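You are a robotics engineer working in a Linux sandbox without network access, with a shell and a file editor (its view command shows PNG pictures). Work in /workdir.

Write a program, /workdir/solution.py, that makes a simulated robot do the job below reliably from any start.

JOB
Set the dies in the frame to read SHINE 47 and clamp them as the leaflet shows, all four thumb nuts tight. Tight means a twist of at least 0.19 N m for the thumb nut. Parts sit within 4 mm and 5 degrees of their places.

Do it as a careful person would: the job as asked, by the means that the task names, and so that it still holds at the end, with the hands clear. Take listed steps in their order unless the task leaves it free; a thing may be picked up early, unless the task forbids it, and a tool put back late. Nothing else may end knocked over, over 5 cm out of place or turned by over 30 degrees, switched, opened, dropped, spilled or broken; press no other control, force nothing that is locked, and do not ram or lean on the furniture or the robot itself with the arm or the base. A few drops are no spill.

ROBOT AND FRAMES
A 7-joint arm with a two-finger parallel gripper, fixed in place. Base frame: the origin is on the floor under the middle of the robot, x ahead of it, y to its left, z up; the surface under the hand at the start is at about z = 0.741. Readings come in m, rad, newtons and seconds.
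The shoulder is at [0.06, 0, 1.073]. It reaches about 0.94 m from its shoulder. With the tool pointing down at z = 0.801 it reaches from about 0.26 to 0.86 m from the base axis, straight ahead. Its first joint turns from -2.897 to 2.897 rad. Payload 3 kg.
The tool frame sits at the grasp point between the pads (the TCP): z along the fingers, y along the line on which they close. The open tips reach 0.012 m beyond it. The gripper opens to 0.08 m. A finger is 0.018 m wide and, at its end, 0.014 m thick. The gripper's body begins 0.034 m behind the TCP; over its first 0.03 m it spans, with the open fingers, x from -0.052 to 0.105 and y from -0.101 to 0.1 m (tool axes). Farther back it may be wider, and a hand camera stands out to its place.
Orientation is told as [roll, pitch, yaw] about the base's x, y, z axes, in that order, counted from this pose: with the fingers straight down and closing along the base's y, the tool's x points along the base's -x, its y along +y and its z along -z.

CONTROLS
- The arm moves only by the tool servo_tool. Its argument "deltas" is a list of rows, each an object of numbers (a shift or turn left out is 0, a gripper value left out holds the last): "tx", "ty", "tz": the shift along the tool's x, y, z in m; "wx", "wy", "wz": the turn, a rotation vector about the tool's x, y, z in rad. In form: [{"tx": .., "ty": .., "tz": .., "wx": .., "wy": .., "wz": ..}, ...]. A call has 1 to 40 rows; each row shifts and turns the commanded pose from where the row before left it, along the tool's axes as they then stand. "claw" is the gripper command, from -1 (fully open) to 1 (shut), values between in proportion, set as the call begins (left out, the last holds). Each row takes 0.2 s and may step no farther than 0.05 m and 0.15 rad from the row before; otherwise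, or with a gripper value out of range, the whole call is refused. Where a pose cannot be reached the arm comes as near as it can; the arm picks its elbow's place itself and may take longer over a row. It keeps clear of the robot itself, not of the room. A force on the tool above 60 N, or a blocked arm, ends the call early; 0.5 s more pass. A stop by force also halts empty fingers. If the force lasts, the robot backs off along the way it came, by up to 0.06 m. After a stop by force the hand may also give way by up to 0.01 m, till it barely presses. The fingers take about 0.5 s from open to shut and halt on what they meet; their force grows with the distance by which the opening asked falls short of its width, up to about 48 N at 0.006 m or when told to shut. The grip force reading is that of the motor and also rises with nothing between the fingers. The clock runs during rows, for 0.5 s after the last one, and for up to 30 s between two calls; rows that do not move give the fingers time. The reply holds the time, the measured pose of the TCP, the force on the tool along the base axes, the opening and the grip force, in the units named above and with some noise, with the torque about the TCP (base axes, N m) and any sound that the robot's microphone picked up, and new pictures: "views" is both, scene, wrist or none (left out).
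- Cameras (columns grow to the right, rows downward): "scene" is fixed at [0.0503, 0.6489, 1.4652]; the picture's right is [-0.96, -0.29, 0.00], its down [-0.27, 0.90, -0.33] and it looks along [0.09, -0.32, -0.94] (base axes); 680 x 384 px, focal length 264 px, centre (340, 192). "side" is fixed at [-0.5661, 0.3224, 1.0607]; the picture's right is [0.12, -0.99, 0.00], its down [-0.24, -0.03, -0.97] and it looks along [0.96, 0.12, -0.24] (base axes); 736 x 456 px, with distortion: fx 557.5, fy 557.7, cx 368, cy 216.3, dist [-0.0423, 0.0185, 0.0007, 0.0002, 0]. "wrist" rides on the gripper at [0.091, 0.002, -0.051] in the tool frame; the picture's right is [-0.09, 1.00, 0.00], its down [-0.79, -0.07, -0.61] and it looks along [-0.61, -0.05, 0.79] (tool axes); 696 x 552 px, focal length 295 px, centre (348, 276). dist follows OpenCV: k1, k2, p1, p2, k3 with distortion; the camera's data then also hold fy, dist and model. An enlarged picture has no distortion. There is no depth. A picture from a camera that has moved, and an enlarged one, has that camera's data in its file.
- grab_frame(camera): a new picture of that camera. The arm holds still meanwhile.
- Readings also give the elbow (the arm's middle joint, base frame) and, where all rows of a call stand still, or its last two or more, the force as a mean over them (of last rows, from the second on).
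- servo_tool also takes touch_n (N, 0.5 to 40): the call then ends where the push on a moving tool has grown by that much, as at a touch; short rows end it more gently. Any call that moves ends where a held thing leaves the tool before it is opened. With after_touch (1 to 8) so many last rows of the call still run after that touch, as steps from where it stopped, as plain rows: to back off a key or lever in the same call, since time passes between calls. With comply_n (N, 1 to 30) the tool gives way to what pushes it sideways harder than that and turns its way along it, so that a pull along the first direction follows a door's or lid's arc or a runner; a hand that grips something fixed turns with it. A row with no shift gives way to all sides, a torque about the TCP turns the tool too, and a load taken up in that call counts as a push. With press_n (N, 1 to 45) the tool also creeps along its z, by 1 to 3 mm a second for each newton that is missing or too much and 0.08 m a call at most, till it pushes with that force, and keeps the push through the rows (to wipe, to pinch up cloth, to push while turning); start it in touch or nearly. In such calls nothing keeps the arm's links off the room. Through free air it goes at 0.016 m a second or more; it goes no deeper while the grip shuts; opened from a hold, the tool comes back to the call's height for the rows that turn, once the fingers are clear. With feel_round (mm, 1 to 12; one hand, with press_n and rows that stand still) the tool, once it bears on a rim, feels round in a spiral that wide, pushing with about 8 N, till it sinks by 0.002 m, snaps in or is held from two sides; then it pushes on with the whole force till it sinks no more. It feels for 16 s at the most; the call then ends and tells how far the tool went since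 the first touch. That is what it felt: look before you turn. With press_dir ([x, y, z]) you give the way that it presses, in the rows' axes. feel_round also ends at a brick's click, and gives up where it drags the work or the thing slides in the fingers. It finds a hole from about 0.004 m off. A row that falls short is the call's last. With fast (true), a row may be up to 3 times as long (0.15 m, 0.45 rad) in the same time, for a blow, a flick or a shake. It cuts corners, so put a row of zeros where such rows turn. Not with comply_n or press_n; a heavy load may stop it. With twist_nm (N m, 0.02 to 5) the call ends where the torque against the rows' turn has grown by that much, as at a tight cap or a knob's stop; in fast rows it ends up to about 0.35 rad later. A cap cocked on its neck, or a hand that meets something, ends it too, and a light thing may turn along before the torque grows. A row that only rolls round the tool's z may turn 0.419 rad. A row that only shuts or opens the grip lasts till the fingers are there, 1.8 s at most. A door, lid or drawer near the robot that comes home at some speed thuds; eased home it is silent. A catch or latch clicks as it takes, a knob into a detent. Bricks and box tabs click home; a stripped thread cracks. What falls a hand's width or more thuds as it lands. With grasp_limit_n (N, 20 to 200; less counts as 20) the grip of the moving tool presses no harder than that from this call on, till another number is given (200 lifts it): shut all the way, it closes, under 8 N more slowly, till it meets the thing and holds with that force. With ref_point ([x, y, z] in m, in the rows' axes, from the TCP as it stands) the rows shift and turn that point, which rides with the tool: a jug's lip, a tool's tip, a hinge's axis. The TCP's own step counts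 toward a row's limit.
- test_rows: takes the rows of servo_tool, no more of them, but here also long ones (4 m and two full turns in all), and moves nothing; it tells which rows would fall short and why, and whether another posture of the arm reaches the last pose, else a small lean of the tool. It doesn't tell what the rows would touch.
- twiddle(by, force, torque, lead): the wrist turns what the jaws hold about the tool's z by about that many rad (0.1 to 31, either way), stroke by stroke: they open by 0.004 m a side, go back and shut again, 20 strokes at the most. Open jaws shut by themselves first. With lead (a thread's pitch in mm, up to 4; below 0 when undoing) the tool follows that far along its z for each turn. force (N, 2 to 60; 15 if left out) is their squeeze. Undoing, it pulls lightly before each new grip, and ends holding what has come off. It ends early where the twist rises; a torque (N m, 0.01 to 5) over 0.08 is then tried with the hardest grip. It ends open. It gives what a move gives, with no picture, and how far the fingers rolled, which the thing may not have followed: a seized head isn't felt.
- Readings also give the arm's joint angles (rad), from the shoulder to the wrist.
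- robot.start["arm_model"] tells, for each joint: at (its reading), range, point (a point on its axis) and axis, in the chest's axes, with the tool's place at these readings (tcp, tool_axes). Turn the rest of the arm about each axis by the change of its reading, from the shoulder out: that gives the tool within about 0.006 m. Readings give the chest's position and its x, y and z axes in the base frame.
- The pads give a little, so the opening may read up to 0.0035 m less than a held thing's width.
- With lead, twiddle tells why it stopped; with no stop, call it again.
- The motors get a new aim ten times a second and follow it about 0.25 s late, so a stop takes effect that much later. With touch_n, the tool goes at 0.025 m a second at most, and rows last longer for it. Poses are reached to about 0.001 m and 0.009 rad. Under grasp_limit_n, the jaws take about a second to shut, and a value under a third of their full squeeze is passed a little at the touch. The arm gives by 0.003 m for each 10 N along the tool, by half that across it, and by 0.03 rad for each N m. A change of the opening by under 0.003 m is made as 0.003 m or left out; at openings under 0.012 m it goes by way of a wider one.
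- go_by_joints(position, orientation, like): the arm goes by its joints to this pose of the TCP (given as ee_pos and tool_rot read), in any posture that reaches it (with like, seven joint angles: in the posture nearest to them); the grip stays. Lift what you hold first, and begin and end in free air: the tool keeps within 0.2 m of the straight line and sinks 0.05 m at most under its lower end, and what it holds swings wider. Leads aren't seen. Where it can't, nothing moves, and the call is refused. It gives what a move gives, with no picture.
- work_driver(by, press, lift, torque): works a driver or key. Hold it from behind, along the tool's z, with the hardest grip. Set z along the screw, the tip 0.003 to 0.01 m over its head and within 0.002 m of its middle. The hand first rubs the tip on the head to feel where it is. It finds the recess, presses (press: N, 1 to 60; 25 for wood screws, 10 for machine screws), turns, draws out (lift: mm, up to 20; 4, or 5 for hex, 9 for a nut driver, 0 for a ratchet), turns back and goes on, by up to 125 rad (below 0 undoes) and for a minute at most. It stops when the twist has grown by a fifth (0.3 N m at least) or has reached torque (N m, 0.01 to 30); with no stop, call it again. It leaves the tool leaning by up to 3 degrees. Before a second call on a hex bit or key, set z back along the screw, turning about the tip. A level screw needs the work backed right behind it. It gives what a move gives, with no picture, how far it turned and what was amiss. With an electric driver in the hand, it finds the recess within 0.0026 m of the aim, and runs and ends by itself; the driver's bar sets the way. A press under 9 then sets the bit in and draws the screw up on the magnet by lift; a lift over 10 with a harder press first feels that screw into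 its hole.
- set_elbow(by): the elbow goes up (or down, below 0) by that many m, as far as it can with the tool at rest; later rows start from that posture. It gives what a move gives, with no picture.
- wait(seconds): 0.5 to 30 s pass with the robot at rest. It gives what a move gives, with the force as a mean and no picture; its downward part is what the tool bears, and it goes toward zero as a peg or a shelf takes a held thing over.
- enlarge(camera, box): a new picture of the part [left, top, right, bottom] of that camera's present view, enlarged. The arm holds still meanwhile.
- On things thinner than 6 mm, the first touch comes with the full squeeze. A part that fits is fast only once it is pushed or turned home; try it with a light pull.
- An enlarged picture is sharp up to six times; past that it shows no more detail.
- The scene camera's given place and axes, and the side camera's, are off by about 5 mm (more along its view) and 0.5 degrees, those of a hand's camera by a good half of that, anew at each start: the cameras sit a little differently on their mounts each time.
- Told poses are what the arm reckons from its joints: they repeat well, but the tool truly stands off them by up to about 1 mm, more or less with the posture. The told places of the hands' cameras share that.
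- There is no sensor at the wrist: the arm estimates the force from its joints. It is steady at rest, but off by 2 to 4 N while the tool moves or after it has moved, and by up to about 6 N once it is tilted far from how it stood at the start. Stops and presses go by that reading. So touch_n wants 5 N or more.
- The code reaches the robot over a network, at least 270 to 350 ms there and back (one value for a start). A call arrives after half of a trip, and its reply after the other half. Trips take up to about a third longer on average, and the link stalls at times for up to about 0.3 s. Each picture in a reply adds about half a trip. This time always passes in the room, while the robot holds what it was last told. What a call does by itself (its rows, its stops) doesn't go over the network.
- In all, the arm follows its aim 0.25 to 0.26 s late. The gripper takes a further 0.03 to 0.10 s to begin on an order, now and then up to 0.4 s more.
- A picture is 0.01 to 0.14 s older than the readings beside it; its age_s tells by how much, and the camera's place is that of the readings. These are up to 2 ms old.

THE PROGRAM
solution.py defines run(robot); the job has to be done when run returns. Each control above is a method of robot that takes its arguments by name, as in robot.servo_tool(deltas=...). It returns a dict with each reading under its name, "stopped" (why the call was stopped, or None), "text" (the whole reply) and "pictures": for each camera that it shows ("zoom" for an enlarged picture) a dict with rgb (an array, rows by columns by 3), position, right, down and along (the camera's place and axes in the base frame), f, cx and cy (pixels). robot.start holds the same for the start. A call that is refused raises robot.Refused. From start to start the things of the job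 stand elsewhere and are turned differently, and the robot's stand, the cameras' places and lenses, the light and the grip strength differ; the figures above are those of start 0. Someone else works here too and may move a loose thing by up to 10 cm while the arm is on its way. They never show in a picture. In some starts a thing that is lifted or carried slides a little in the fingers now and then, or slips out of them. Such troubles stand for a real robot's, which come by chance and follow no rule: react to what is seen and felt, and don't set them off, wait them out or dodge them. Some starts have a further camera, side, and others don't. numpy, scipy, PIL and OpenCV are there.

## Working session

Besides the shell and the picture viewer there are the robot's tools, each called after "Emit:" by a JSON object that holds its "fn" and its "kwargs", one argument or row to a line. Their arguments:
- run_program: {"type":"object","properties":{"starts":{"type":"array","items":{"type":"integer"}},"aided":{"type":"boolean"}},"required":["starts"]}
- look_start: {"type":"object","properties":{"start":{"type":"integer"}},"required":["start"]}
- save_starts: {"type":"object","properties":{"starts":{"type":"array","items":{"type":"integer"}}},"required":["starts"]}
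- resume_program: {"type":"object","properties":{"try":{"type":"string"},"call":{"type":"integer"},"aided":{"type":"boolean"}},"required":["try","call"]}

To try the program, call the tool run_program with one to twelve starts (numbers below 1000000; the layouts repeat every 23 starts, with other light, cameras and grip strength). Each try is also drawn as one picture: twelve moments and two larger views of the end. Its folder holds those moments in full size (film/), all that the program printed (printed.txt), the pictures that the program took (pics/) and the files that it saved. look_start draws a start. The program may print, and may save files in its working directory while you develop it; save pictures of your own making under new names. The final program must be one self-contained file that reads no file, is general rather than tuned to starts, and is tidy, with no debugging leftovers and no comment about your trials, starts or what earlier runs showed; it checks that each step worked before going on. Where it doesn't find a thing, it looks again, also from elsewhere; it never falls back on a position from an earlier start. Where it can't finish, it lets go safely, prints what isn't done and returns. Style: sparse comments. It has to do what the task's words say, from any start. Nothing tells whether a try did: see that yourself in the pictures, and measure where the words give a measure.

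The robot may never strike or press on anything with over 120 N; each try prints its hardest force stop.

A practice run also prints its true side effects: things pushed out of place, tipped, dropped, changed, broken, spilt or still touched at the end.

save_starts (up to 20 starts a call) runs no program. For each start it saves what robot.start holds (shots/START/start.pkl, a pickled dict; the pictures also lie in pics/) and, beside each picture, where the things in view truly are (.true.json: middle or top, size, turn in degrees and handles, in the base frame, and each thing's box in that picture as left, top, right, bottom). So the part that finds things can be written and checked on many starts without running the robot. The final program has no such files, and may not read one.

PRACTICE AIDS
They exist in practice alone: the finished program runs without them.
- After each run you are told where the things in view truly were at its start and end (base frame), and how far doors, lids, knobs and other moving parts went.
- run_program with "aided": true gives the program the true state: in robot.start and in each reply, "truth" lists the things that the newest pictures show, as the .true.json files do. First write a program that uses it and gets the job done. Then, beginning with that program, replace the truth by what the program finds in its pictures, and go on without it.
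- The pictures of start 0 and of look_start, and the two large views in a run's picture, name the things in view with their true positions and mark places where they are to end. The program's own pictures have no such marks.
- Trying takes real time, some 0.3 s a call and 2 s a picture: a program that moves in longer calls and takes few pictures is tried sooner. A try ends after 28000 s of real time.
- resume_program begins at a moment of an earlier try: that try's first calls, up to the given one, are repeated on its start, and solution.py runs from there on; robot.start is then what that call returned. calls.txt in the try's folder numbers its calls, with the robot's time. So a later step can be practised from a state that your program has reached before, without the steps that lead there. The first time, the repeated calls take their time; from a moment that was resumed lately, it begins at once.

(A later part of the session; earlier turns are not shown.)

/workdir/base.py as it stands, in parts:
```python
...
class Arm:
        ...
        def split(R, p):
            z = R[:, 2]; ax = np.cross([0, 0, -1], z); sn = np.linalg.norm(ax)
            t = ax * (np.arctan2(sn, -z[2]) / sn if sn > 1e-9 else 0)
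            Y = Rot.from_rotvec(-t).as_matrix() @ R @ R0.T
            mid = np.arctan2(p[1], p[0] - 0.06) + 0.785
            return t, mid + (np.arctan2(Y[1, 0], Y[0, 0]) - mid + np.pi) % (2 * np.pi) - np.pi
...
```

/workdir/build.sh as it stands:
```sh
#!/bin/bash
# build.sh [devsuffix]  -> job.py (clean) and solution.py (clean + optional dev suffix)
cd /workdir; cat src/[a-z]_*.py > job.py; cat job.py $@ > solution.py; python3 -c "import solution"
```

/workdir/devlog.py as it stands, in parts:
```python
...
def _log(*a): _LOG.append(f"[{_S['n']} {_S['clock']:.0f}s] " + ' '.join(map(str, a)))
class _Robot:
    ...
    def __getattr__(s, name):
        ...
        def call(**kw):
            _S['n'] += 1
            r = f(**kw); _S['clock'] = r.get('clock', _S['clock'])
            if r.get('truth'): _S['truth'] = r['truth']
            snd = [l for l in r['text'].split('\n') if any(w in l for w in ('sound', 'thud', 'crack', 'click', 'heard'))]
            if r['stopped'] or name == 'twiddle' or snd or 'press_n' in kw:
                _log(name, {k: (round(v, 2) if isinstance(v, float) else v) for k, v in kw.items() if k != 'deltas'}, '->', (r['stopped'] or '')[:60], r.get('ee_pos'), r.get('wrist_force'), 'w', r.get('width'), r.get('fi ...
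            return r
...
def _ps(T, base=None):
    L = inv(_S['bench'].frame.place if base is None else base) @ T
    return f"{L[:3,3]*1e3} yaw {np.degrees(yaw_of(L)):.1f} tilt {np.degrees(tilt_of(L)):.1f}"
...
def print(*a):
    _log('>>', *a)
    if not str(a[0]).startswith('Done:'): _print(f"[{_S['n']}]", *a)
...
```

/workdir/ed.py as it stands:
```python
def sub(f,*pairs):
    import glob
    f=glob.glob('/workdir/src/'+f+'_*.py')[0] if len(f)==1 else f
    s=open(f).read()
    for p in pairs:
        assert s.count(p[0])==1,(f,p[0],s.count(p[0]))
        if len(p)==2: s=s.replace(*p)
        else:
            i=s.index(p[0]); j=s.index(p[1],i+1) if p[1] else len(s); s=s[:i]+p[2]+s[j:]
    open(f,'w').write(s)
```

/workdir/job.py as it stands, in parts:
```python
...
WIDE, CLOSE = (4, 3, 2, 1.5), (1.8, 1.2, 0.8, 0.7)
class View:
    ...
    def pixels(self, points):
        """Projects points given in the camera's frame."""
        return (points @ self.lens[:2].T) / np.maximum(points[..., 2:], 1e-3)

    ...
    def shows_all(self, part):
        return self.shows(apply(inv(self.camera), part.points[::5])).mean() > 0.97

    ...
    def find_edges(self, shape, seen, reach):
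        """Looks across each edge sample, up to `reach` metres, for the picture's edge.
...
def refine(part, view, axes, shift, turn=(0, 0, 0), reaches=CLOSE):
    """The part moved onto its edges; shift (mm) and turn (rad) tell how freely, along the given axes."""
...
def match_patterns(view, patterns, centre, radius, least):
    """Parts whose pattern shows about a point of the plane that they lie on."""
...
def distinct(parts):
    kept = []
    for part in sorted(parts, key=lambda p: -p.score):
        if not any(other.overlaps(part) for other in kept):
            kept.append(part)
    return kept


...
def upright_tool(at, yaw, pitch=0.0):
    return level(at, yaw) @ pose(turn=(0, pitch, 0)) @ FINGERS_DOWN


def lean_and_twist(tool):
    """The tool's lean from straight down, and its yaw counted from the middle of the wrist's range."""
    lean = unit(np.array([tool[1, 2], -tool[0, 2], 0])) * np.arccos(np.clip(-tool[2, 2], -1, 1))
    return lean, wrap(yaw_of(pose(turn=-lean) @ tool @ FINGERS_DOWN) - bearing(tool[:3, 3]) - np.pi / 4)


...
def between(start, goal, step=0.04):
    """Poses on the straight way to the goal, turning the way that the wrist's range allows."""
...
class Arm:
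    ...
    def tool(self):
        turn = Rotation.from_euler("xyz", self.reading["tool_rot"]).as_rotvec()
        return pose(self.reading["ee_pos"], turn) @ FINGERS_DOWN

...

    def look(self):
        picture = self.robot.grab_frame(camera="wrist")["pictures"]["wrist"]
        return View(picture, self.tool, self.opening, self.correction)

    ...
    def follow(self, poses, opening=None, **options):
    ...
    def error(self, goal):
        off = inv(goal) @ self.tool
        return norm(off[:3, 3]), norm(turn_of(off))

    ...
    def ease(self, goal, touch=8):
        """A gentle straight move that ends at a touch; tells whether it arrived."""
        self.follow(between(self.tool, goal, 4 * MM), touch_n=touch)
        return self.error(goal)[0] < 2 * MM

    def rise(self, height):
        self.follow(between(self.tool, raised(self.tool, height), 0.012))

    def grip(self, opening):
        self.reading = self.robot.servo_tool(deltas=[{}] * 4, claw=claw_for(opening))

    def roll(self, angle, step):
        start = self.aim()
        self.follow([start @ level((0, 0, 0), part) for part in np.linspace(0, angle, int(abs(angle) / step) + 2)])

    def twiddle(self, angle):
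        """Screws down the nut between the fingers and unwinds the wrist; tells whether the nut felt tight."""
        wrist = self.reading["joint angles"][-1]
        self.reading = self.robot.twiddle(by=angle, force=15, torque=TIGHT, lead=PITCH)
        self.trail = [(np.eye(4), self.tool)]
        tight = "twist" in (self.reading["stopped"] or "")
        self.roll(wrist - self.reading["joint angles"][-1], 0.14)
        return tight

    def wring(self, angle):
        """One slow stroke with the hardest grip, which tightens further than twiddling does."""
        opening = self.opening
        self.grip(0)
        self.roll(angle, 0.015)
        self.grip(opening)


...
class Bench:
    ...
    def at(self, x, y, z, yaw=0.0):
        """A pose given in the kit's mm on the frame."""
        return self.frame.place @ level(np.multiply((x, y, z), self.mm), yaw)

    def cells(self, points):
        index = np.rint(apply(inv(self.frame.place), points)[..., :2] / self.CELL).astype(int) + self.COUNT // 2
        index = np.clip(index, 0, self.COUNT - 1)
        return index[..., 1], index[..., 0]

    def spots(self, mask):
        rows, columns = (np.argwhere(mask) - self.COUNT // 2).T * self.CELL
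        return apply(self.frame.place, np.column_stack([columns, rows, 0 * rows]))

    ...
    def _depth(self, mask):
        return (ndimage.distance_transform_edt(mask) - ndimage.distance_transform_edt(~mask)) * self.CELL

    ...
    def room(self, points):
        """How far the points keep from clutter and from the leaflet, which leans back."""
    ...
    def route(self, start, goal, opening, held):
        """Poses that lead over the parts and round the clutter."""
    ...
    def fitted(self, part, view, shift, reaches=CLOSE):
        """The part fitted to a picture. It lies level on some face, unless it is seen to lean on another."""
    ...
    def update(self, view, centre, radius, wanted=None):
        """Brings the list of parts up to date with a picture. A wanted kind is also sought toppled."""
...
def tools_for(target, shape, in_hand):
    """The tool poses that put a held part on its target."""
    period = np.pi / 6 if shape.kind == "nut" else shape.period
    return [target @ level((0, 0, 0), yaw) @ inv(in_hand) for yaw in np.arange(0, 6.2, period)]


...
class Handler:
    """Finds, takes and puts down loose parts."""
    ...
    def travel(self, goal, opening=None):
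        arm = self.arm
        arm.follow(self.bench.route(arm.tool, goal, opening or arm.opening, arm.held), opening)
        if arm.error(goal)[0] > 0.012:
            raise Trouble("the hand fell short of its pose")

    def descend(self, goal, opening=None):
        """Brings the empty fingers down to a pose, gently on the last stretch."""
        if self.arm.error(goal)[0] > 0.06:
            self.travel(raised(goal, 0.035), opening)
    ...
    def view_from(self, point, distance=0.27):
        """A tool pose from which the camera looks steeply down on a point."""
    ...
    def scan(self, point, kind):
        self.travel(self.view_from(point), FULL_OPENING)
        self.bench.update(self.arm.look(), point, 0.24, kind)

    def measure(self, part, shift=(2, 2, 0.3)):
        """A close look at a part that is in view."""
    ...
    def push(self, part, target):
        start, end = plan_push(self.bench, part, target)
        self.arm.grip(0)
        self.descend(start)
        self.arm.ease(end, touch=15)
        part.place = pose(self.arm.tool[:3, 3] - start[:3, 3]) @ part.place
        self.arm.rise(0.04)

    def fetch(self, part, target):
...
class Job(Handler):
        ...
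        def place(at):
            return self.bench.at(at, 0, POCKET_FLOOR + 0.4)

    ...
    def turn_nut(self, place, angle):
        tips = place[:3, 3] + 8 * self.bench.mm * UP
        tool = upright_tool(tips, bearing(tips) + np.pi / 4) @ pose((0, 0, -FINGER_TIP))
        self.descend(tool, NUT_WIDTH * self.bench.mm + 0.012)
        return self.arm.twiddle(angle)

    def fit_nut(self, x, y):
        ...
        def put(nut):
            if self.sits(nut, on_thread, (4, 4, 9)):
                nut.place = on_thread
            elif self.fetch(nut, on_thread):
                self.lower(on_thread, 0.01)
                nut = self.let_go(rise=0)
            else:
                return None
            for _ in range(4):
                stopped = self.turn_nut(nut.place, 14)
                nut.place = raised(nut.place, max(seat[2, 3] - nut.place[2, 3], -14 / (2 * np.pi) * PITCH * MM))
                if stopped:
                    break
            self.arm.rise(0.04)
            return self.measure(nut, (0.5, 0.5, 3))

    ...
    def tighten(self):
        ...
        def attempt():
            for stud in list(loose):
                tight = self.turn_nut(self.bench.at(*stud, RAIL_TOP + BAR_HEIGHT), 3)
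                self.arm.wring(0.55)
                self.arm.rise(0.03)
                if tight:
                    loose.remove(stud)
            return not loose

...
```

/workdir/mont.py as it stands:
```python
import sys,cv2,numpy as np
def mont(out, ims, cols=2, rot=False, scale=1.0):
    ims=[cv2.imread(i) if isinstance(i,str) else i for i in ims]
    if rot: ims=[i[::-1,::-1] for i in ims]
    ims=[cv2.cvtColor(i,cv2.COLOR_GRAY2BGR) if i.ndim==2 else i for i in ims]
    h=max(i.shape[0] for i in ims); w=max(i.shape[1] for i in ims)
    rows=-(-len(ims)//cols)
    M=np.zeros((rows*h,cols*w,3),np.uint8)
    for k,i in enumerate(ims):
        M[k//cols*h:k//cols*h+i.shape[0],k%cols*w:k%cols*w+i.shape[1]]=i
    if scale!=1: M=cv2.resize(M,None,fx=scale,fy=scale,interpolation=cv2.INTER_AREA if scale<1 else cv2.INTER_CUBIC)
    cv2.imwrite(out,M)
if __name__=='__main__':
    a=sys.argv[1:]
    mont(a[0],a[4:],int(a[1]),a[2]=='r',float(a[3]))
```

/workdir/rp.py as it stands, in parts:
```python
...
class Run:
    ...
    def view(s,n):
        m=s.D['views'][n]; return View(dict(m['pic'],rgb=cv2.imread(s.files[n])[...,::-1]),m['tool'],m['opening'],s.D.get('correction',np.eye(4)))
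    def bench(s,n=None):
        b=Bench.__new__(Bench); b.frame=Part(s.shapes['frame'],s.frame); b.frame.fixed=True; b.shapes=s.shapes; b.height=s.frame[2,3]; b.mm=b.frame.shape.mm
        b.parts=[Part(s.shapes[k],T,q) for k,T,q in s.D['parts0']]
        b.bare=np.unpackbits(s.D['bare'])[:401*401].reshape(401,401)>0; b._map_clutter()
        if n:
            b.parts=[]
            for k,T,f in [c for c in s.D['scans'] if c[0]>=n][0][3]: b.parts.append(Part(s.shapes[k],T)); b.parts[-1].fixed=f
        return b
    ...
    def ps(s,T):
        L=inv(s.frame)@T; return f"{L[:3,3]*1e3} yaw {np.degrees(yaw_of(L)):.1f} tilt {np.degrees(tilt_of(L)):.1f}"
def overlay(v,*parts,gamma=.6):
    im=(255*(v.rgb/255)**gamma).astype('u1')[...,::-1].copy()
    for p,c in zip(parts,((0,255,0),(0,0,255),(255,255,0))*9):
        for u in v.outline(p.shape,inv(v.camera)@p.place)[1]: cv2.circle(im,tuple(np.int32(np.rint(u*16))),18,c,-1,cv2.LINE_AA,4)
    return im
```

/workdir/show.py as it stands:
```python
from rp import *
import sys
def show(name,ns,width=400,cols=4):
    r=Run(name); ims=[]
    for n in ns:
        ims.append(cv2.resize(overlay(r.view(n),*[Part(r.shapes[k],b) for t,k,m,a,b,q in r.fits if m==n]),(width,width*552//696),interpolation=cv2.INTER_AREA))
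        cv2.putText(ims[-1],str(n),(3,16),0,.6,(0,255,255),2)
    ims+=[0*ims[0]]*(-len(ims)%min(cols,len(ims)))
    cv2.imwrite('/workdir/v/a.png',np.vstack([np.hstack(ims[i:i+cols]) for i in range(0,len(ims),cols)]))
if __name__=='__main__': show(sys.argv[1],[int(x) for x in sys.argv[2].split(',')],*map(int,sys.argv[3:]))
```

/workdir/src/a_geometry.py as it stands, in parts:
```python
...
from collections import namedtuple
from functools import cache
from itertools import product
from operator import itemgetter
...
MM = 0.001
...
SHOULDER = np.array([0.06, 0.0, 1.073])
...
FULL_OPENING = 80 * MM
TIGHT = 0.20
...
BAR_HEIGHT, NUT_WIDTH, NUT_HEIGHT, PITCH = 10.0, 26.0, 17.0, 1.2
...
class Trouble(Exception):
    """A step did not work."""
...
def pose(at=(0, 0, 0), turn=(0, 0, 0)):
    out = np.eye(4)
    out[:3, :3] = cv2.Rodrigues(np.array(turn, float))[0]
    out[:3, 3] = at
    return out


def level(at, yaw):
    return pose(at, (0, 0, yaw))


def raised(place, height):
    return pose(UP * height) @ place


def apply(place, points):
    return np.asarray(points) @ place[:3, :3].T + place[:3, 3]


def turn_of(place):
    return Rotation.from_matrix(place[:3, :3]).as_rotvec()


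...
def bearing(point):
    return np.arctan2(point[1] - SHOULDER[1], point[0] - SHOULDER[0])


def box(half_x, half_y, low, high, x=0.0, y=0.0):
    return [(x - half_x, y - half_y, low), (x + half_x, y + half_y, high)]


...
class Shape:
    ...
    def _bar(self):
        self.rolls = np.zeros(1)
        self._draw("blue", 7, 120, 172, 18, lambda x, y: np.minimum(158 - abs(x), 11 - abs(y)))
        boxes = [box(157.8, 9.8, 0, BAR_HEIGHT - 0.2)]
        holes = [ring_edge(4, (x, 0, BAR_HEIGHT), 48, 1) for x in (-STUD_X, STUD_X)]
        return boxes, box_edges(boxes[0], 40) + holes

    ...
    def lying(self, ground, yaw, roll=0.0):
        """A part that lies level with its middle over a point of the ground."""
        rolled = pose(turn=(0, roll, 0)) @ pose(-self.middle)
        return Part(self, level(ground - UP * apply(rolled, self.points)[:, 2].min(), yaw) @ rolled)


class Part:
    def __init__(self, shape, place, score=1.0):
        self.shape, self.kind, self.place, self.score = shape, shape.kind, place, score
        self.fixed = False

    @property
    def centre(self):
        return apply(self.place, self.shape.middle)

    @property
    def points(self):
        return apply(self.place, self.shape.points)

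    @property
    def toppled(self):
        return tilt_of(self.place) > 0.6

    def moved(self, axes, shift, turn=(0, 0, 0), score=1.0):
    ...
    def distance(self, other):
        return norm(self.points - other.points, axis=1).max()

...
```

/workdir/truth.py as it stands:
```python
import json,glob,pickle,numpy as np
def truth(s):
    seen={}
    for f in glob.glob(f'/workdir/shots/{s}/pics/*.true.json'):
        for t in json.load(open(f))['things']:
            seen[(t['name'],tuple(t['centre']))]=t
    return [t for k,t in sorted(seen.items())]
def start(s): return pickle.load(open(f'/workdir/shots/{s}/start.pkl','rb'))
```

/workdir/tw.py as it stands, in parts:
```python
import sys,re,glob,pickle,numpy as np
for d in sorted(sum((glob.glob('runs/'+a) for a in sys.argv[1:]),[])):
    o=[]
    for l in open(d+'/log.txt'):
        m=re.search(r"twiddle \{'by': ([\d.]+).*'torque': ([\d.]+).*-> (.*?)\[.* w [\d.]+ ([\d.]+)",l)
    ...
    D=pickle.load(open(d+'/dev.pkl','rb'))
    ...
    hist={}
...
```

```bash
cd /workdir && head -1 runs/025_start12/log.txt; grep -n "bar" runs/025_start12/log.txt | head -12 | cut -c1-170 | tr -s ' '; sed -n '/Done: laying the front/,$p' runs/025_start5/log.txt | grep -v "hold\|seized\|grasp" | sed "s/'force.*1.2}//" | cut -c1-130 | tr -s ' ' | head -34; python3 show.py 025_start13 195,201,205,208 480 2
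```

```text
[48 73s] frame [354.5 508.3 736.8] yaw 3.85 S 1.0278 q 0.98 cal [-3.  -1.6 -3.2] [1.6 2.8 1.3] parts 147EFHINSbnnnnns
89:[214 389s] measure bar [ 7.4 -112. 0.2] yaw 9.9 tilt 0.0 d [-0.3 0.1 -0.1] q 1.00
90:[214 389s] grasp bar cost 0.3 final True r 0.503 [ 0. 0. 15.6] yaw -0.0 tilt 0.0
91:[216 393s] measure bar [ 7.2 -112.1 0.4] yaw 9.9 tilt 0.0 d [-0.2 -0.1 0.1] q 0.90
92:[220 401s] seized bar w 20.2/20.6
93:[222 407s] hold bar moved 0.4 | 0.88>0.92 [0. 0. 0.5][ 0. 0.2 -0. ]
94:[226 412s] hold bar moved 0.0 | 0.94>0.97 [-0. 0. 0.3][-0. 0.2 -0. ]
95:[229 417s] measure bar [-0.5 44.3 17.1] yaw -179.8 tilt 0.0 d [0.1 0. 0.2] q 0.88 | 0.88>0.91 [-2.3 -0.1 2.5][-0. 0.4 0. ]
96:[229 417s] >> Done: laying the back bar
99:[264 514s] >> bar: the hand fell short of its pose; trying again
100:[267 519s] >> bar: the hand fell short of its pose; trying again
101:[270 524s] >> bar: the hand fell short of its pose; trying again
102:[273 528s] >> bar: the hand fell short of its pose; trying again
[255 502s] >> Done: laying the front bar
[258 510s] measure nut [61.9 83.3 -0. ] yaw -4.4 tilt 0.0 d [0.1 0.2 0.1] q 1.00
[260 518s] measure nut [61.8 83.7 -0. ] yaw -4.1 tilt 0.0 d [-0.1 0.4 -0. ] q 0.98
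[268 535s] servo_tool {'touch_n': 8} -> stopped in row 4: the force on the tool changed by as much a [0.1144, 0.5675, 0.791] [-1.2
[271 598s] twiddle {'by': 14, -> [0.1145, 0.5672, 0.7897] [-0.5, -1.9, -1.2] w 0.0394 7.173 
[274 680s] twiddle {'by': 14, -> [0.1146, 0.5671, 0.788] [0.6, -0.1, -0.6] w 0.0408 8.587 
[277 749s] twiddle {'by': 14, -> [0.1141, 0.5671, 0.7851] [2.3, -0.1, 0.3] w 0.0405 6.999 
[280 824s] twiddle {'by': 14, -> [0.1146, 0.5673, 0.7843] [-0.5, -1.0, 0.0] w 0.0408 7.697 
[283 830s] measure nut [-148.5 44.1 28.2] yaw 30.0 tilt 0.0 d [-0.3 0. 1.2] q 0.98 | 0.98>0.98 [-0.5 0.8 -0.8][ 0.7 0.8 
[283 830s] >> Done: fitting the back left nut
[286 835s] measure nut [-90.2 104. -0. ] yaw -4.5 tilt 0.0 d [-0.1 0.3 -0.1] q 1.00
[288 845s] measure nut [-90.3 104.4 -0. ] yaw -4.4 tilt 0.0 d [-0.1 0.5 -0. ] q 0.94
[298 915s] twiddle {'by': 14, -> [0.4095, 0.5912, 0.7899] [1.7, -1.1, -0.8] w 0.0408 13.998 
[301 972s] twiddle {'by': 14, -> [0.4097, 0.5912, 0.787] [0.9, -0.9, -0.7] w 0.0408 13.998 
[304 1035s] twiddle {'by': 14, -> the twist at the wrist rose to the torque asked for [0.41, 0.5916, 0.7835] [1.1, -2.1, 0.8] w 0
[307 1039s] measure nut [148. 44.4 26.5] yaw 0.1 tilt 0.0 d [-0.1 0.1 -0.6] q 0.96 | 0.96>0.96 [-0.2 0.2 -0.3][-0.2 1.4 0.
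[307 1039s] >> Done: fitting the back right nut
[309 1044s] scan + nut[ 5.1 219.1 0.1]t0q0.67 - 
[310 1044s] measure nut [-32.5 84.9 0. ] yaw -3.8 tilt 0.0 d [0.2 0.2 0.1] q 0.85
[312 1058s] measure nut [-32.7 85.4 -0. ] yaw -3.8 tilt 0.0 d [-0.2 0.5 -0.1] q 0.81
[319 1072s] servo_tool {'touch_n': 8} -> stopped in row 4: the force on the tool changed by as much a [0.4168, 0.5041, 0.7905] [0.
[322 1127s] twiddle {'by': 14, -> [0.4172, 0.5038, 0.7897] [0.5, -1.8, -0.9] w 0.0408 13.998 
[325 1184s] twiddle {'by': 14, -> [0.4165, 0.5036, 0.7864] [1.1, -1.1, -2.4] w 0.0411 13.998 
[328 1246s] twiddle {'by': 14, -> the twist at the wrist rose to the torque asked for [0.4171, 0.504, 0.7845] [0.5, -2.0, -0.4] w
[331 1250s] measure nut [147.9 -43.4 26.7] yaw 0.0 tilt 0.0 d [-0. 0.1 -0.4] q 1.00 | 1.00>0.98 [ 0.1 1.3 -1.2][ 0.6 -1.3 0.
[331 1250s] >> Done: fitting the front right nut
[333 1260s] scan + - nut[ 5.1 219.1 0.1]t0q0.67
[334 1260s] measure nut [-29.1 131.9 0. ] yaw -4.2 tilt 0.0 d [ 0.2 0.4 -0. ] q 1.00
[336 1276s] measure nut [-29.1 132. -0. ] yaw -4.0 tilt 0.0 d [ 0.1 0.2 -0.1] q 0.96
[343 1292s] servo_tool {'touch_n': 8} -> stopped in row 4: the force on the tool changed by as much a [0.1215, 0.4797, 0.7907] [1.
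[346 1363s] twiddle {'by': 14, -> [0.1218, 0.4797, 0.7908] [0.3, -2.1, 0.6] w 0.0405 6.877 
[348 1368s] ease True [-0.7 0.5 -0.5] [-1.2, -3.0, -0.2]
[349 1431s] twiddle {'by': 14, -> [0.1215, 0.4799, 0.7892] [-0.8, -2.4, -1.4] w 0.0408 6.999 
[352 1498s] twiddle {'by': 14, -> [0.1217, 0.4798, 0.7858] [-0.4, -2.0, -0.3] w 0.0408 6.999 
```

View /workdir/v/a.png

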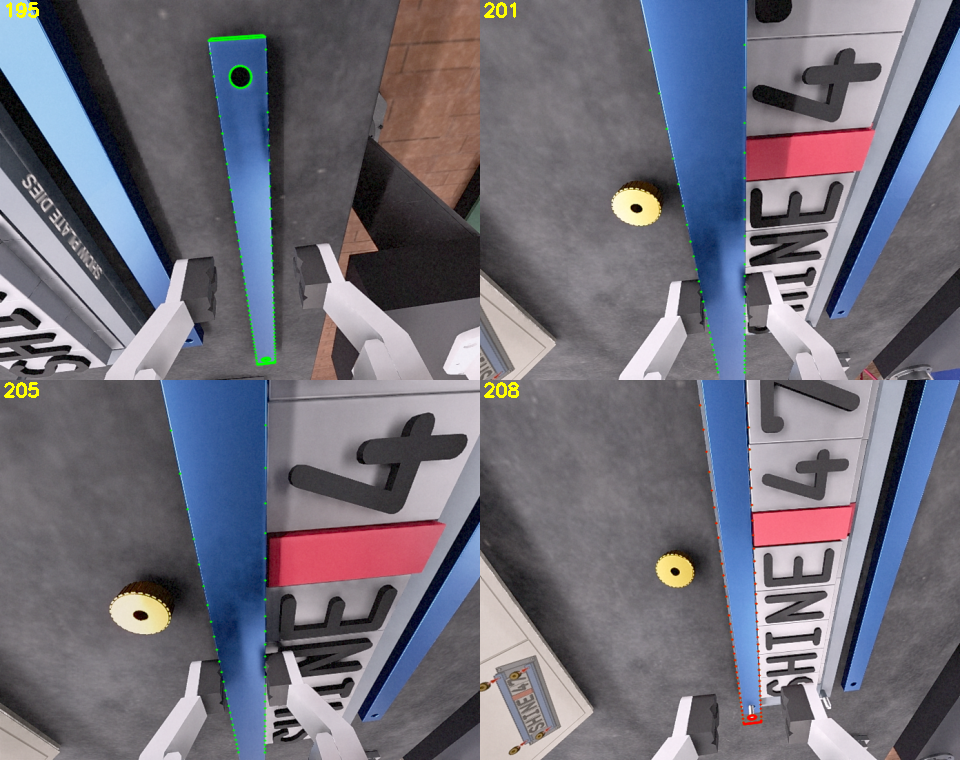

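```bash
cd /workdir && cat > dbg.py <<'E'
from rp import *
def marks(r,n,part,reach=.7,box=None,k=3):
    v=r.view(n); v.screens=[Part(r.shapes[a],T) for a,T,f in r.D['screens'].get(n,[])]
    seen=inv(v.camera)@part.place; e=v.find_edges(part.shape,seen,max(reach,part.shape.roughness)*MM)
    px=v.pixels(apply(seen,e.points)); off=((px-e.pixels)*e.across).sum(1)/e.step
    im=cv2.resize((255*(v.rgb/255)**.7).astype('u1')[...,::-1],None,fx=k,fy=k,interpolation=cv2.INTER_CUBIC)
    for u,o,ri,own in zip(px,off,e.rising,e.own):
        c=(255,0,255) if not own else (0,255,255) if ri==0 else (0,255,0) if abs(o)<2.5 else (0,0,255)
        cv2.circle(im,tuple(np.int32((u+.5)*k)),2,c,-1)
    return im[box[1]*k:box[3]*k,box[0]*k:box[2]*k] if box else im
E
timeout 100 python3 - <<'E'
from dbg import *
r=Run('025_start13'); b=r.bench(); o=[]
for n in (208,211):
    v=r.view(n); v.screens=[Part(r.shapes[a],T) for a,T,f in r.D['screens'][n]]
    p=Part(r.shapes['bar'],b.at(0,43,16.5)); p=refine(p,v,p.place,(.5,2,.3),(0,0,.1)); print(p.score,r.ps(p.place))
    c=np.int32(v.pixels(apply(inv(v.camera),p.centre))); print(c)
    o.append(marks(r,n,p,box=(c[0]-75,max(c[1]-70,0),c[0]+75,max(c[1]-70,0)+140)))
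cv2.imwrite('v/a.png',np.hstack(o))
E
```

```text
0.6086956521739131 [-0.  45.1 17.9] yaw -0.3 tilt 0.0
[379 313]
0.7545126353790613 [ 0.  45.4 18. ] yaw -0.0 tilt 0.0
[365 272]
```

View /workdir/v/a.png

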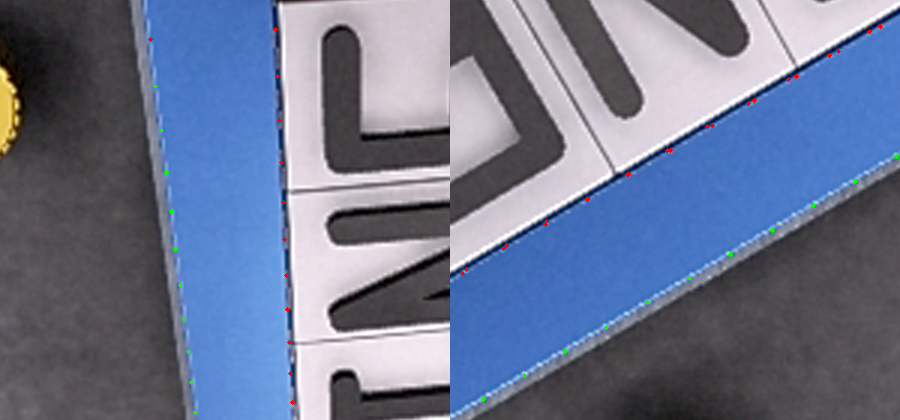

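```bash
cd /workdir && cat t11.py; timeout 300 python3 - <<'E'
from dbg import *
r=Run('025_start12'); b=r.bench(); sh=r.shapes['bar']; T=sh.lying(np.array([.393,.315,b.height]),np.radians(5)); print('inland',b.inland[b.cells(T.centre)])
o=[]
for n,c,rad,parts in r.D['scans']:
    v=r.view(n)
    if v.shows_all(T):
        hits=[h for h in distinct(match_patterns(v,[sh.patterns[0]],np.array([*c[:2],b.height]),rad,.3)) if norm(h.centre-T.centre)<.03]
        print(n,round(norm((c-T.centre)[:2]),2),rad,[(round(float(h.score),2),round(b.fitted(h,v,(5,5,.5),WIDE).score,2)) for h in hits])
        if n<20: o.append(cv2.resize(overlay(v,T),None,fx=.6,fy=.6,interpolation=cv2.INTER_AREA))
m=cv2.resize(np.uint8(b.bare)[::-1]*255,(331,331)); o=o[:2]+[np.dstack([m]*3)]
cv2.imwrite('v/a.png',np.hstack(o))
E
```

```text
from rp import *
import sys
# replays the close measures of runs with the present code
def replay(name,kinds=None,verbose=False,prep=None):
    r=Run(name); b=r.bench(); out={}
    if prep: prep(r)
    for t,k,n,a,c,q in r.fits:
        if t!='measure' or (kinds and k not in kinds): continue
        b.parts=[]
        for kk,T,f in r.D['screens'][n]:
            if kk!='frame' and not(kk==k and norm(T[:3,3]-a[:3,3])<.01): b.parts.append(Part(r.shapes[kk],T)); b.parts[-1].fixed=f
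        p=Part(r.shapes[k],a); f=b.fitted(p,r.view(n),(2,2,.3)); d=norm(f.centre-Part(p.shape,c).centre)
        out.setdefault('die' if len(k)==1 else k,[]).append(f.score)
        if verbose: print(f'{n}:{f.score:.2f}'+(f'(t{np.degrees(tilt_of(f.place)):.0f})' if tilt_of(f.place)>.01 else ''),end=' ')
        elif d>.002 or f.score<.65 or f.toppled: print(' ',n,k,r.ps(f.place),f'{f.score:.2f} was {q:.2f} d {d*1e3:.1f}')
    print(name,'' if verbose else {k:np.round(np.percentile(v,(0,10,50)),2).tolist() for k,v in out.items()})
if __name__=='__main__':
    for name in sys.argv[1:]: replay(name)
inland -0.06324555320336758
4 0.12 0.36 [(0.85, np.float64(1.0))]
6 0.27 0.36 [(0.88, np.float64(0.91))]
10 0.23 0.36 [(0.76, np.float64(0.44))]
213 0.09 0.24 [(0.87, np.float64(0.88))]
243 0.23 0.24 []
249 0.42 0.24 []
```

View /workdir/v/a.png

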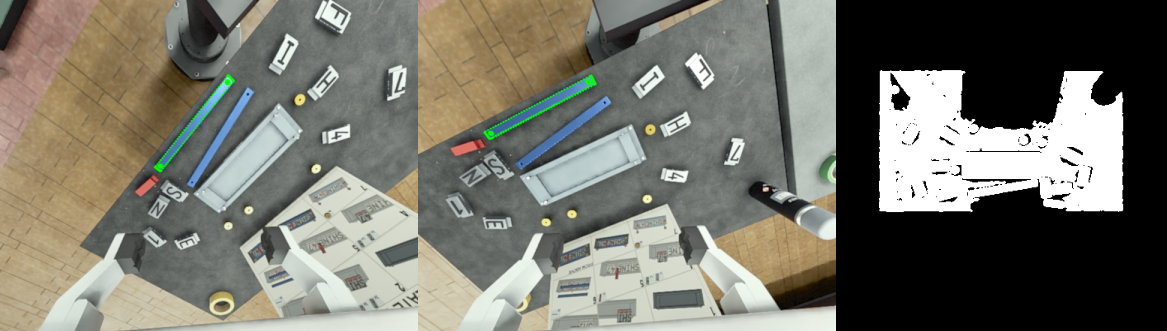

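```bash
cd /workdir && cat > /tmp/e.py <<'E'
from ed import sub
sub('d',('''        self.inland = self._depth(free > 0)
        front = np.argwhere(free[:self.COUNT // 2])[:, ::-1]
''','''        front = np.int32(np.argwhere(free[:self.COUNT // 2])[:, ::-1])
        self.inland = self._depth(cv2.fillConvexPoly(free, cv2.convexHull(front), 1) > 0)
'''))
E
PYTHONPATH=/workdir python3 /tmp/e.py; ./build.sh; cat > t15.py <<'E'
from rp import *
import sys
runs=[d.split('/')[1] for d in sorted(glob.glob('runs/02[45]*/dev.pkl')+glob.glob('runs/018*/dev.pkl'))]
cases=[]
for name in runs:
    r=Run(name); b=r.bench(); seen=set()
    for t,k,n,a,c,q in r.fits:
        if k=='bar' and t=='measure' and n not in seen and (name!='025_start13' or n<212):
            seen.add(n); L=(inv(r.frame)@a)[:3,3]/b.mm; seat=abs(abs(L[1])-43)<4 and L[2]>10
            cases.append((name,n,r,b,r.view(n),b.at(0,43*np.sign(L[1]),16.5) if seat else c,seat))
for tint in (np.eye(3),[[-1.5,.15],[0,.15],[1.5,.15]],[[-1.5,.07],[0,.07],[1.5,.07]],[[-1.5,0],[0,0],[1.5,0]]):
    S={True:[],False:[]}; odd=[]
    for name,n,r,b,v,a,seat in cases:
        r.shapes['bar'].tint=np.array(tint,float); b.parts=[]
        for kk,T,f in r.D['screens'][n]:
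            if kk!='frame' and not(kk=='bar' and norm(T[:3,3]-a[:3,3])<.025): b.parts.append(Part(r.shapes[kk],T)); b.parts[-1].fixed=f
        p=Part(r.shapes['bar'],a); f=b.fitted(p,v,(.5 if seat else 2,2,.3)); S[bool(seat)].append(f.score)
        if f.distance(p)>.002: odd.append((name[4:],n,round(f.distance(p)*1e3)))
    print([np.round(np.percentile(S[k],(0,10,50)),2).tolist() for k in (True,False)],len(S[True]),odd)
E
timeout 570 python3 t15.py
cat > x4.py <<'E'

def run(robot):
    print(robot.start['joint angles'],robot.start['elbow'],robot.start['tool_rot'])
    r=robot.twiddle(by=1.0,force=15,torque=.2,lead=1.2); print(r['text'][:700])
E
./build.sh x4.py
```

```text
[[0.61, 0.77, 0.88], [0.75, 0.85, 0.97]] 37 []
[[0.96, 0.97, 0.99], [0.78, 0.86, 0.98]] 37 []
[[0.96, 0.98, 0.99], [0.76, 0.85, 0.97]] 37 []
[[0.96, 0.98, 1.0], [0.76, 0.85, 0.97]] 37 []
```

Emit:
{"fn": "resume_program", "kwargs": {
  "try": "025_start5",
  "call": 270
}}

```text
start 5: the program ran to its end; ended at 562 s after 1 calls; force stops 0; side effects: the hand isn't clear of pd nut2; picture: runs/026_start5/film.png
truly, at the start (base frame, m): letter s die middle [0.031, 0.781, 0.749], turned -139.0 degrees; letter h die middle [0.524, 0.515, 0.749], turned -2.0 degrees; letter i die middle [0.601, 0.666, 0.749], turned -7.0 degrees; letter n die middle [0.015, 0.574, 0.749], turned 132.0 degrees; letter e die middle [0.048, 0.353, 0.749], turned 141.0 degrees; die spacer middle [-0.035, 0.389, 0.749], turned 5.0 degrees; figure four die middle [0.481, 0.658, 0.749], turned -141.0 degrees; figure seven die middle [0.546, 0.374, 0.749], turned 91.0 degrees; clamp bar middle [0.291, 0.367, 0.743], turned 7.0 degrees; clamp bar middle [0.295, 0.42, 0.743], turned 5.0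 degrees; thumb nut middle [0.168, 0.632, 0.747], turned 129.0 degrees; thumb nut middle [0.226, 0.664, 0.747], turned -77.0 degrees; thumb nut middle [0.321, 0.623, 0.747], turned 173.0 degrees; thumb nut middle [0.227, 0.617, 0.747], turned 0.0 degrees
truly, at the end (base frame, m): letter s die middle [0.15, 0.526, 0.757], turned -175.0 degrees; letter h die middle [0.185, 0.529, 0.757], turned 5.0 degrees; letter i die middle [0.22, 0.531, 0.757], turned 5.0 degrees; letter n die middle [0.254, 0.534, 0.757], turned -175.0 degrees; letter e die middle [0.289, 0.538, 0.757], turned 4.0 degrees; die spacer middle [0.318, 0.54, 0.757], turned 5.0 degrees; figure four die middle [0.347, 0.542, 0.757], turned 5.0 degrees; figure seven die middle [0.381, 0.545, 0.757], turned 5.0 degrees; clamp bar middle [0.262, 0.579, 0.76], turned 5.0 degrees; clamp bar middle [0.268, 0.492, 0.76], turned 5.0 degrees; thumb nut middle [0.168, 0.632, 0.747], turned 129.0 degrees; thumb nut middle [0.226, 0.664, 0.747], turned -77.0 degrees; thumb nut middle [0.115, 0.567, 0.78], turned 149.0 degrees; thumb nut middle [0.227, 0.617, 0.747], turned 0.0 degrees; letter f die middle [-0.127, 0.436, 0.749], turned 42.0 degrees; leaflet middle [0.35, 0.826, 0.871], turned 7.0 degrees
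[-0.983, -0.684, 2.485, 2.084, 0.728, 0.614, -1.265] [-0.0369, 0.2359, 1.2769] [-0.002, 0.0, 2.257]
clock: 562.2
ee_pos: [0.1148, 0.5673, 0.7909]
tool_rot: [0.0, 0.002, -2.931]
wrist_force: [0.8, -1.7, -0.2]
mean force: [1.13, -1.73, -0.22]
torque: [0.14, 0.21, -0.01]
width: 0.0394
finger_force: 0.0
joint angles: [-1.304, -0.574, 2.803, 2.115, 0.377, 0.508, -2.136]
elbow: [0.024, 0.236, 1.296]
chest position: [0.0001, -0.0001, 1.0731]
chest axes: [[1.0, 0.0, 0.0], [0.0, 1.0, 0.0], [0.0, 0.0, 1.0]]
fingers rolled: 0.995
strokes: 2
```

```bash
cd /workdir && cat > /tmp/e.py <<'E'
from ed import sub
sub('a',('''        self.rolls = np.zeros(1)
''','''        self.rolls, self.tint = np.zeros(1), np.array([[-1.5, 0.15], [0, 0.15], [1.5, 0.15]])
'''))
sub('c',('''    def look(self):''','''    @property
    def joints(self):
        return self.reading["joint angles"]

    def look(self):'''),
('    def twiddle(self, angle):','    def wring','''    def straighten(self):
        """Brings the elbow back over the arm's line; the hand has to be high up in free air."""
        at, turn = self.reading["ee_pos"], self.reading["tool_rot"]
        like = [float(bearing(at)), 0, 0, self.joints[3], 0, 1, float(-lean_and_twist(self.tool)[1] - np.pi / 4)]
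        with suppress(self.robot.Refused):
            self.reading = self.robot.go_by_joints(position=at, orientation=turn, like=like)
            self.trail = [(np.eye(4), self.tool)]

    def twiddle(self, angle):
        """Screws down the nut between the fingers and unwinds the wrist.
        Tells how far the fingers turned and whether the nut felt tight."""
        wrist = self.joints[-1]
        reply = self.reading = self.robot.twiddle(by=angle, force=15, torque=TIGHT, lead=PITCH)
        self.trail = [(np.eye(4), self.tool)]
        self.roll(wrist - self.joints[-1], 0.14)
        return reply["fingers rolled"], "twist" in (reply["stopped"] or "")

'''))
sub('a',('from functools import cache\n','from contextlib import suppress\nfrom functools import cache\n'))
sub('g',('''        arm = self.arm
        arm.follow(self.bench.route(arm.tool, goal, opening or arm.opening, arm.held), opening)
''','''        arm = self.arm
        if abs(arm.joints[2]) > 1.2 and not arm.held:
            aloft = level((*SHOULDER[:2], self.bench.height), bearing(arm.tool[:3, 3])) @ upright_tool((0.5, 0, 0.42), 0)
            arm.follow(self.bench.route(arm.tool, aloft, arm.opening, None))
            if arm.error(aloft)[0] < 0.03:
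                arm.straighten()
        arm.follow(self.bench.route(arm.tool, goal, opening or arm.opening, arm.held), opening)
'''),
('            for _ in range(4):\n                stopped','            self.arm.rise(0.04)\n            return self.measure(nut','''            turned, tight = 0, False
            while turned < 55 and not tight:
                angle, tight = self.turn_nut(nut.place, 14)
                nut.place = raised(nut.place, max(seat[2, 3] - nut.place[2, 3], -angle / (2 * np.pi) * PITCH * MM))
                turned += max(angle, 5)
'''),
('''                tight = self.turn_nut(self.bench.at(''','''                _, tight = self.turn_nut(self.bench.at('''))
sub('devlog.py',('''            if r.get('truth'):''','''            j = r.get('joint angles')
            if j and (int(abs(j[2]) / .6) != _S.get('j', 0) or name == 'go_by_joints'):
                _S['j'] = int(abs(j[2]) / .6); _log(' joints', name, np.array(j), r['ee_pos'])
            if r.get('truth'):'''))
E
PYTHONPATH=/workdir python3 /tmp/e.py; cat > x4.py <<'E'

def run(robot):
    arm=Arm(robot); arm.rise(.1)
    aloft = level((*SHOULDER[:2], .738), bearing(arm.tool[:3, 3])) @ upright_tool((0.5, 0, 0.42), 0)
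    arm.follow(between(arm.tool,aloft)); print(arm.joints,arm.error(aloft))
    at, turn = arm.reading["ee_pos"], arm.reading["tool_rot"]
    like = [float(bearing(at)), 0, 0, arm.joints[3], 0, 1, float(-lean_and_twist(arm.tool)[1] - np.pi / 4)]
    try: print(robot.go_by_joints(position=at, orientation=turn, like=like)['text'][:600])
    except robot.Refused as e: print('refused',e)
E
./build.sh x4.py
```

```text
(no output)
```

Emit:
{"fn": "resume_program", "kwargs": {
  "try": "025_start5",
  "call": 270
}}

```text
start 5: the program ran to its end; ended at 549 s after 4 calls; force stops 0; side effects: none; picture: runs/027_start5/film.png
truly, at the start (base frame, m): letter s die middle [0.031, 0.781, 0.749], turned -139.0 degrees; letter h die middle [0.524, 0.515, 0.749], turned -2.0 degrees; letter i die middle [0.601, 0.666, 0.749], turned -7.0 degrees; letter n die middle [0.015, 0.574, 0.749], turned 132.0 degrees; letter e die middle [0.048, 0.353, 0.749], turned 141.0 degrees; die spacer middle [-0.035, 0.389, 0.749], turned 5.0 degrees; figure four die middle [0.481, 0.658, 0.749], turned -141.0 degrees; figure seven die middle [0.546, 0.374, 0.749], turned 91.0 degrees; clamp bar middle [0.291, 0.367, 0.743], turned 7.0 degrees; clamp bar middle [0.295, 0.42, 0.743], turned 5.0 degrees; thumb nut middle [0.168, 0.632, 0.747], turned 129.0 degrees; thumb nut middle [0.226, 0.664, 0.747], turned -77.0 degrees; thumb nut middle [0.321, 0.623, 0.747], turned 173.0 degrees; thumb nut middle [0.227, 0.617, 0.747], turned 0.0 degrees
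truly, at the end (base frame, m): letter s die middle [0.15, 0.526, 0.757], turned -175.0 degrees; letter h die middle [0.185, 0.529, 0.757], turned 5.0 degrees; letter i die middle [0.22, 0.531, 0.757], turned 5.0 degrees; letter n die middle [0.254, 0.534, 0.757], turned -175.0 degrees; letter e die middle [0.289, 0.538, 0.757], turned 4.0 degrees; die spacer middle [0.318, 0.54, 0.757], turned 5.0 degrees; figure four die middle [0.347, 0.542, 0.757], turned 5.0 degrees; figure seven die middle [0.381, 0.545, 0.757], turned 5.0 degrees; clamp bar middle [0.262, 0.579, 0.76], turned 5.0 degrees; clamp bar middle [0.268, 0.492, 0.76], turned 5.0 degrees; thumb nut middle [0.168, 0.632, 0.747], turned 129.0 degrees; thumb nut middle [0.226, 0.664, 0.747], turned -77.0 degrees; thumb nut middle [0.115, 0.567, 0.78], turned -153.0 degrees; thumb nut middle [0.227, 0.617, 0.747], turned 0.0 degrees
[-0.581, 0.358, 2.185, 2.047, -0.298, 1.319, 0.237] (np.float64(0.0007254911622431318), np.float64(0.002813510685623209))
clock: 548.8
ee_pos: [0.1079, 0.4985, 1.1588]
tool_rot: [-0.002, 0.004, 1.475]
wrist_force: [-0.2, -0.4, -0.7]
torque: [-0.01, 0.1, -0.07]
width: 0.0343
finger_force: 0.0
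joint angles: [1.456, -0.188, 0.019, 2.054, 0.002, 1.279, -0.002]
elbow: [0.0611, 0.0222, 1.399]
chest position: [0.0001, -0.0001, 1.0731]
chest axes: [[1.0, 0.0, 0.0], [0.0, 1.0, 0.0], [0.0, 0.0, 1.0]]
```

```bash
cd /workdir && cat > /tmp/e.py <<'E'
from ed import sub
sub('g',('''                looked_at = part.centre if part else spots.pop(0)
                self.scan(looked_at, kind)
''','''                looked_at = part.centre if part else spots.pop(0)
                self.scan(looked_at, kind)
'''),
('''        self.travel(self.view_from(point), FULL_OPENING)
        self.bench.update(''','''        with suppress(Trouble):
            self.travel(self.view_from(point), FULL_OPENING)
        self.bench.update('''),
('''        if not self.arm.ease(goal):
            raise''','''        if not self.arm.ease(goal):
            self.bench.snags.append(goal)
            raise'''),
('ATTEMPTS = 10','ATTEMPTS = 12'))
sub('d',('self.frame, self.parts, frame.fixed = frame, [], True','self.frame, self.parts, self.snags, frame.fixed = frame, [], [], True'))
sub('e',('''    return (max(0, 3 - clear / MM) ** 2 + 0.6 * max(0, 8 - bench.room(points) / MM)
            + 0.15 * lean_and_twist(tool)[1] ** 2)''','''    snags = sum(norm((snag - tool)[:3, 3]) < 5 * MM and norm(turn_of(inv(snag) @ tool)) < 0.1 for snag in bench.snags)
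    return (max(0, 3 - clear / MM) ** 2 + 0.6 * max(0, 8 - bench.room(points) / MM)
            + 0.15 * lean_and_twist(tool)[1] ** 2 + 6 * snags)'''))
E
PYTHONPATH=/workdir python3 /tmp/e.py; cat > inject.py <<'E'

# ======== FAULT INJECTION (dev only) ========
_lower = Handler.lower; _I = dict(rng=None, done=set())
def _lower_faulty(h, target, height):
    arm = h.arm; kind = arm.held.kind; key = (kind, *np.round(target[:2, 3] / .03)) if len(kind) == 3 else kind
    rng = _I['rng'] = _I['rng'] or np.random.default_rng(int(abs(arm.robot.start['ee_pos'][0]) * 1e4) + SEED)
    if key in _I['done']: return _lower(h, target, height)
    _I['done'].add(key)
    if rng.random() > CHANCE.get(kind, CHANCE['die']): return _lower(h, target, height)
    tool = min(filter(reachable, tools_for(target, arm.held.shape, arm.held.place)), key=lambda t: abs(lean_and_twist(t)[1]))
    way = h.bench.route(arm.tool, raised(tool, height + .008), arm.opening, arm.held)
    way = way[:max(3, int(len(way) * rng.uniform(.3, 1)))]
    arm.follow(way)
    if kind in ('nut', 'spacer') and rng.random() < .7:
        arm.follow(between(arm.tool, raised(arm.tool, .03) @ pose(turn=(0, rng.uniform(.5, 1.0), 0))))
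    _log('INJECT drop', kind, _ps(arm.tool @ arm.held.place))
    arm.grip(arm.opening + .008); arm.rise(.02); arm.grip(0)
    raise Trouble('injected slip')
Handler.lower = _lower_faulty
SEED, CHANCE = 0, dict(die=.3, spacer=.7, bar=.5, nut=.7)
E
./build.sh devlog.py inject.py
```

```text
(no output)
```

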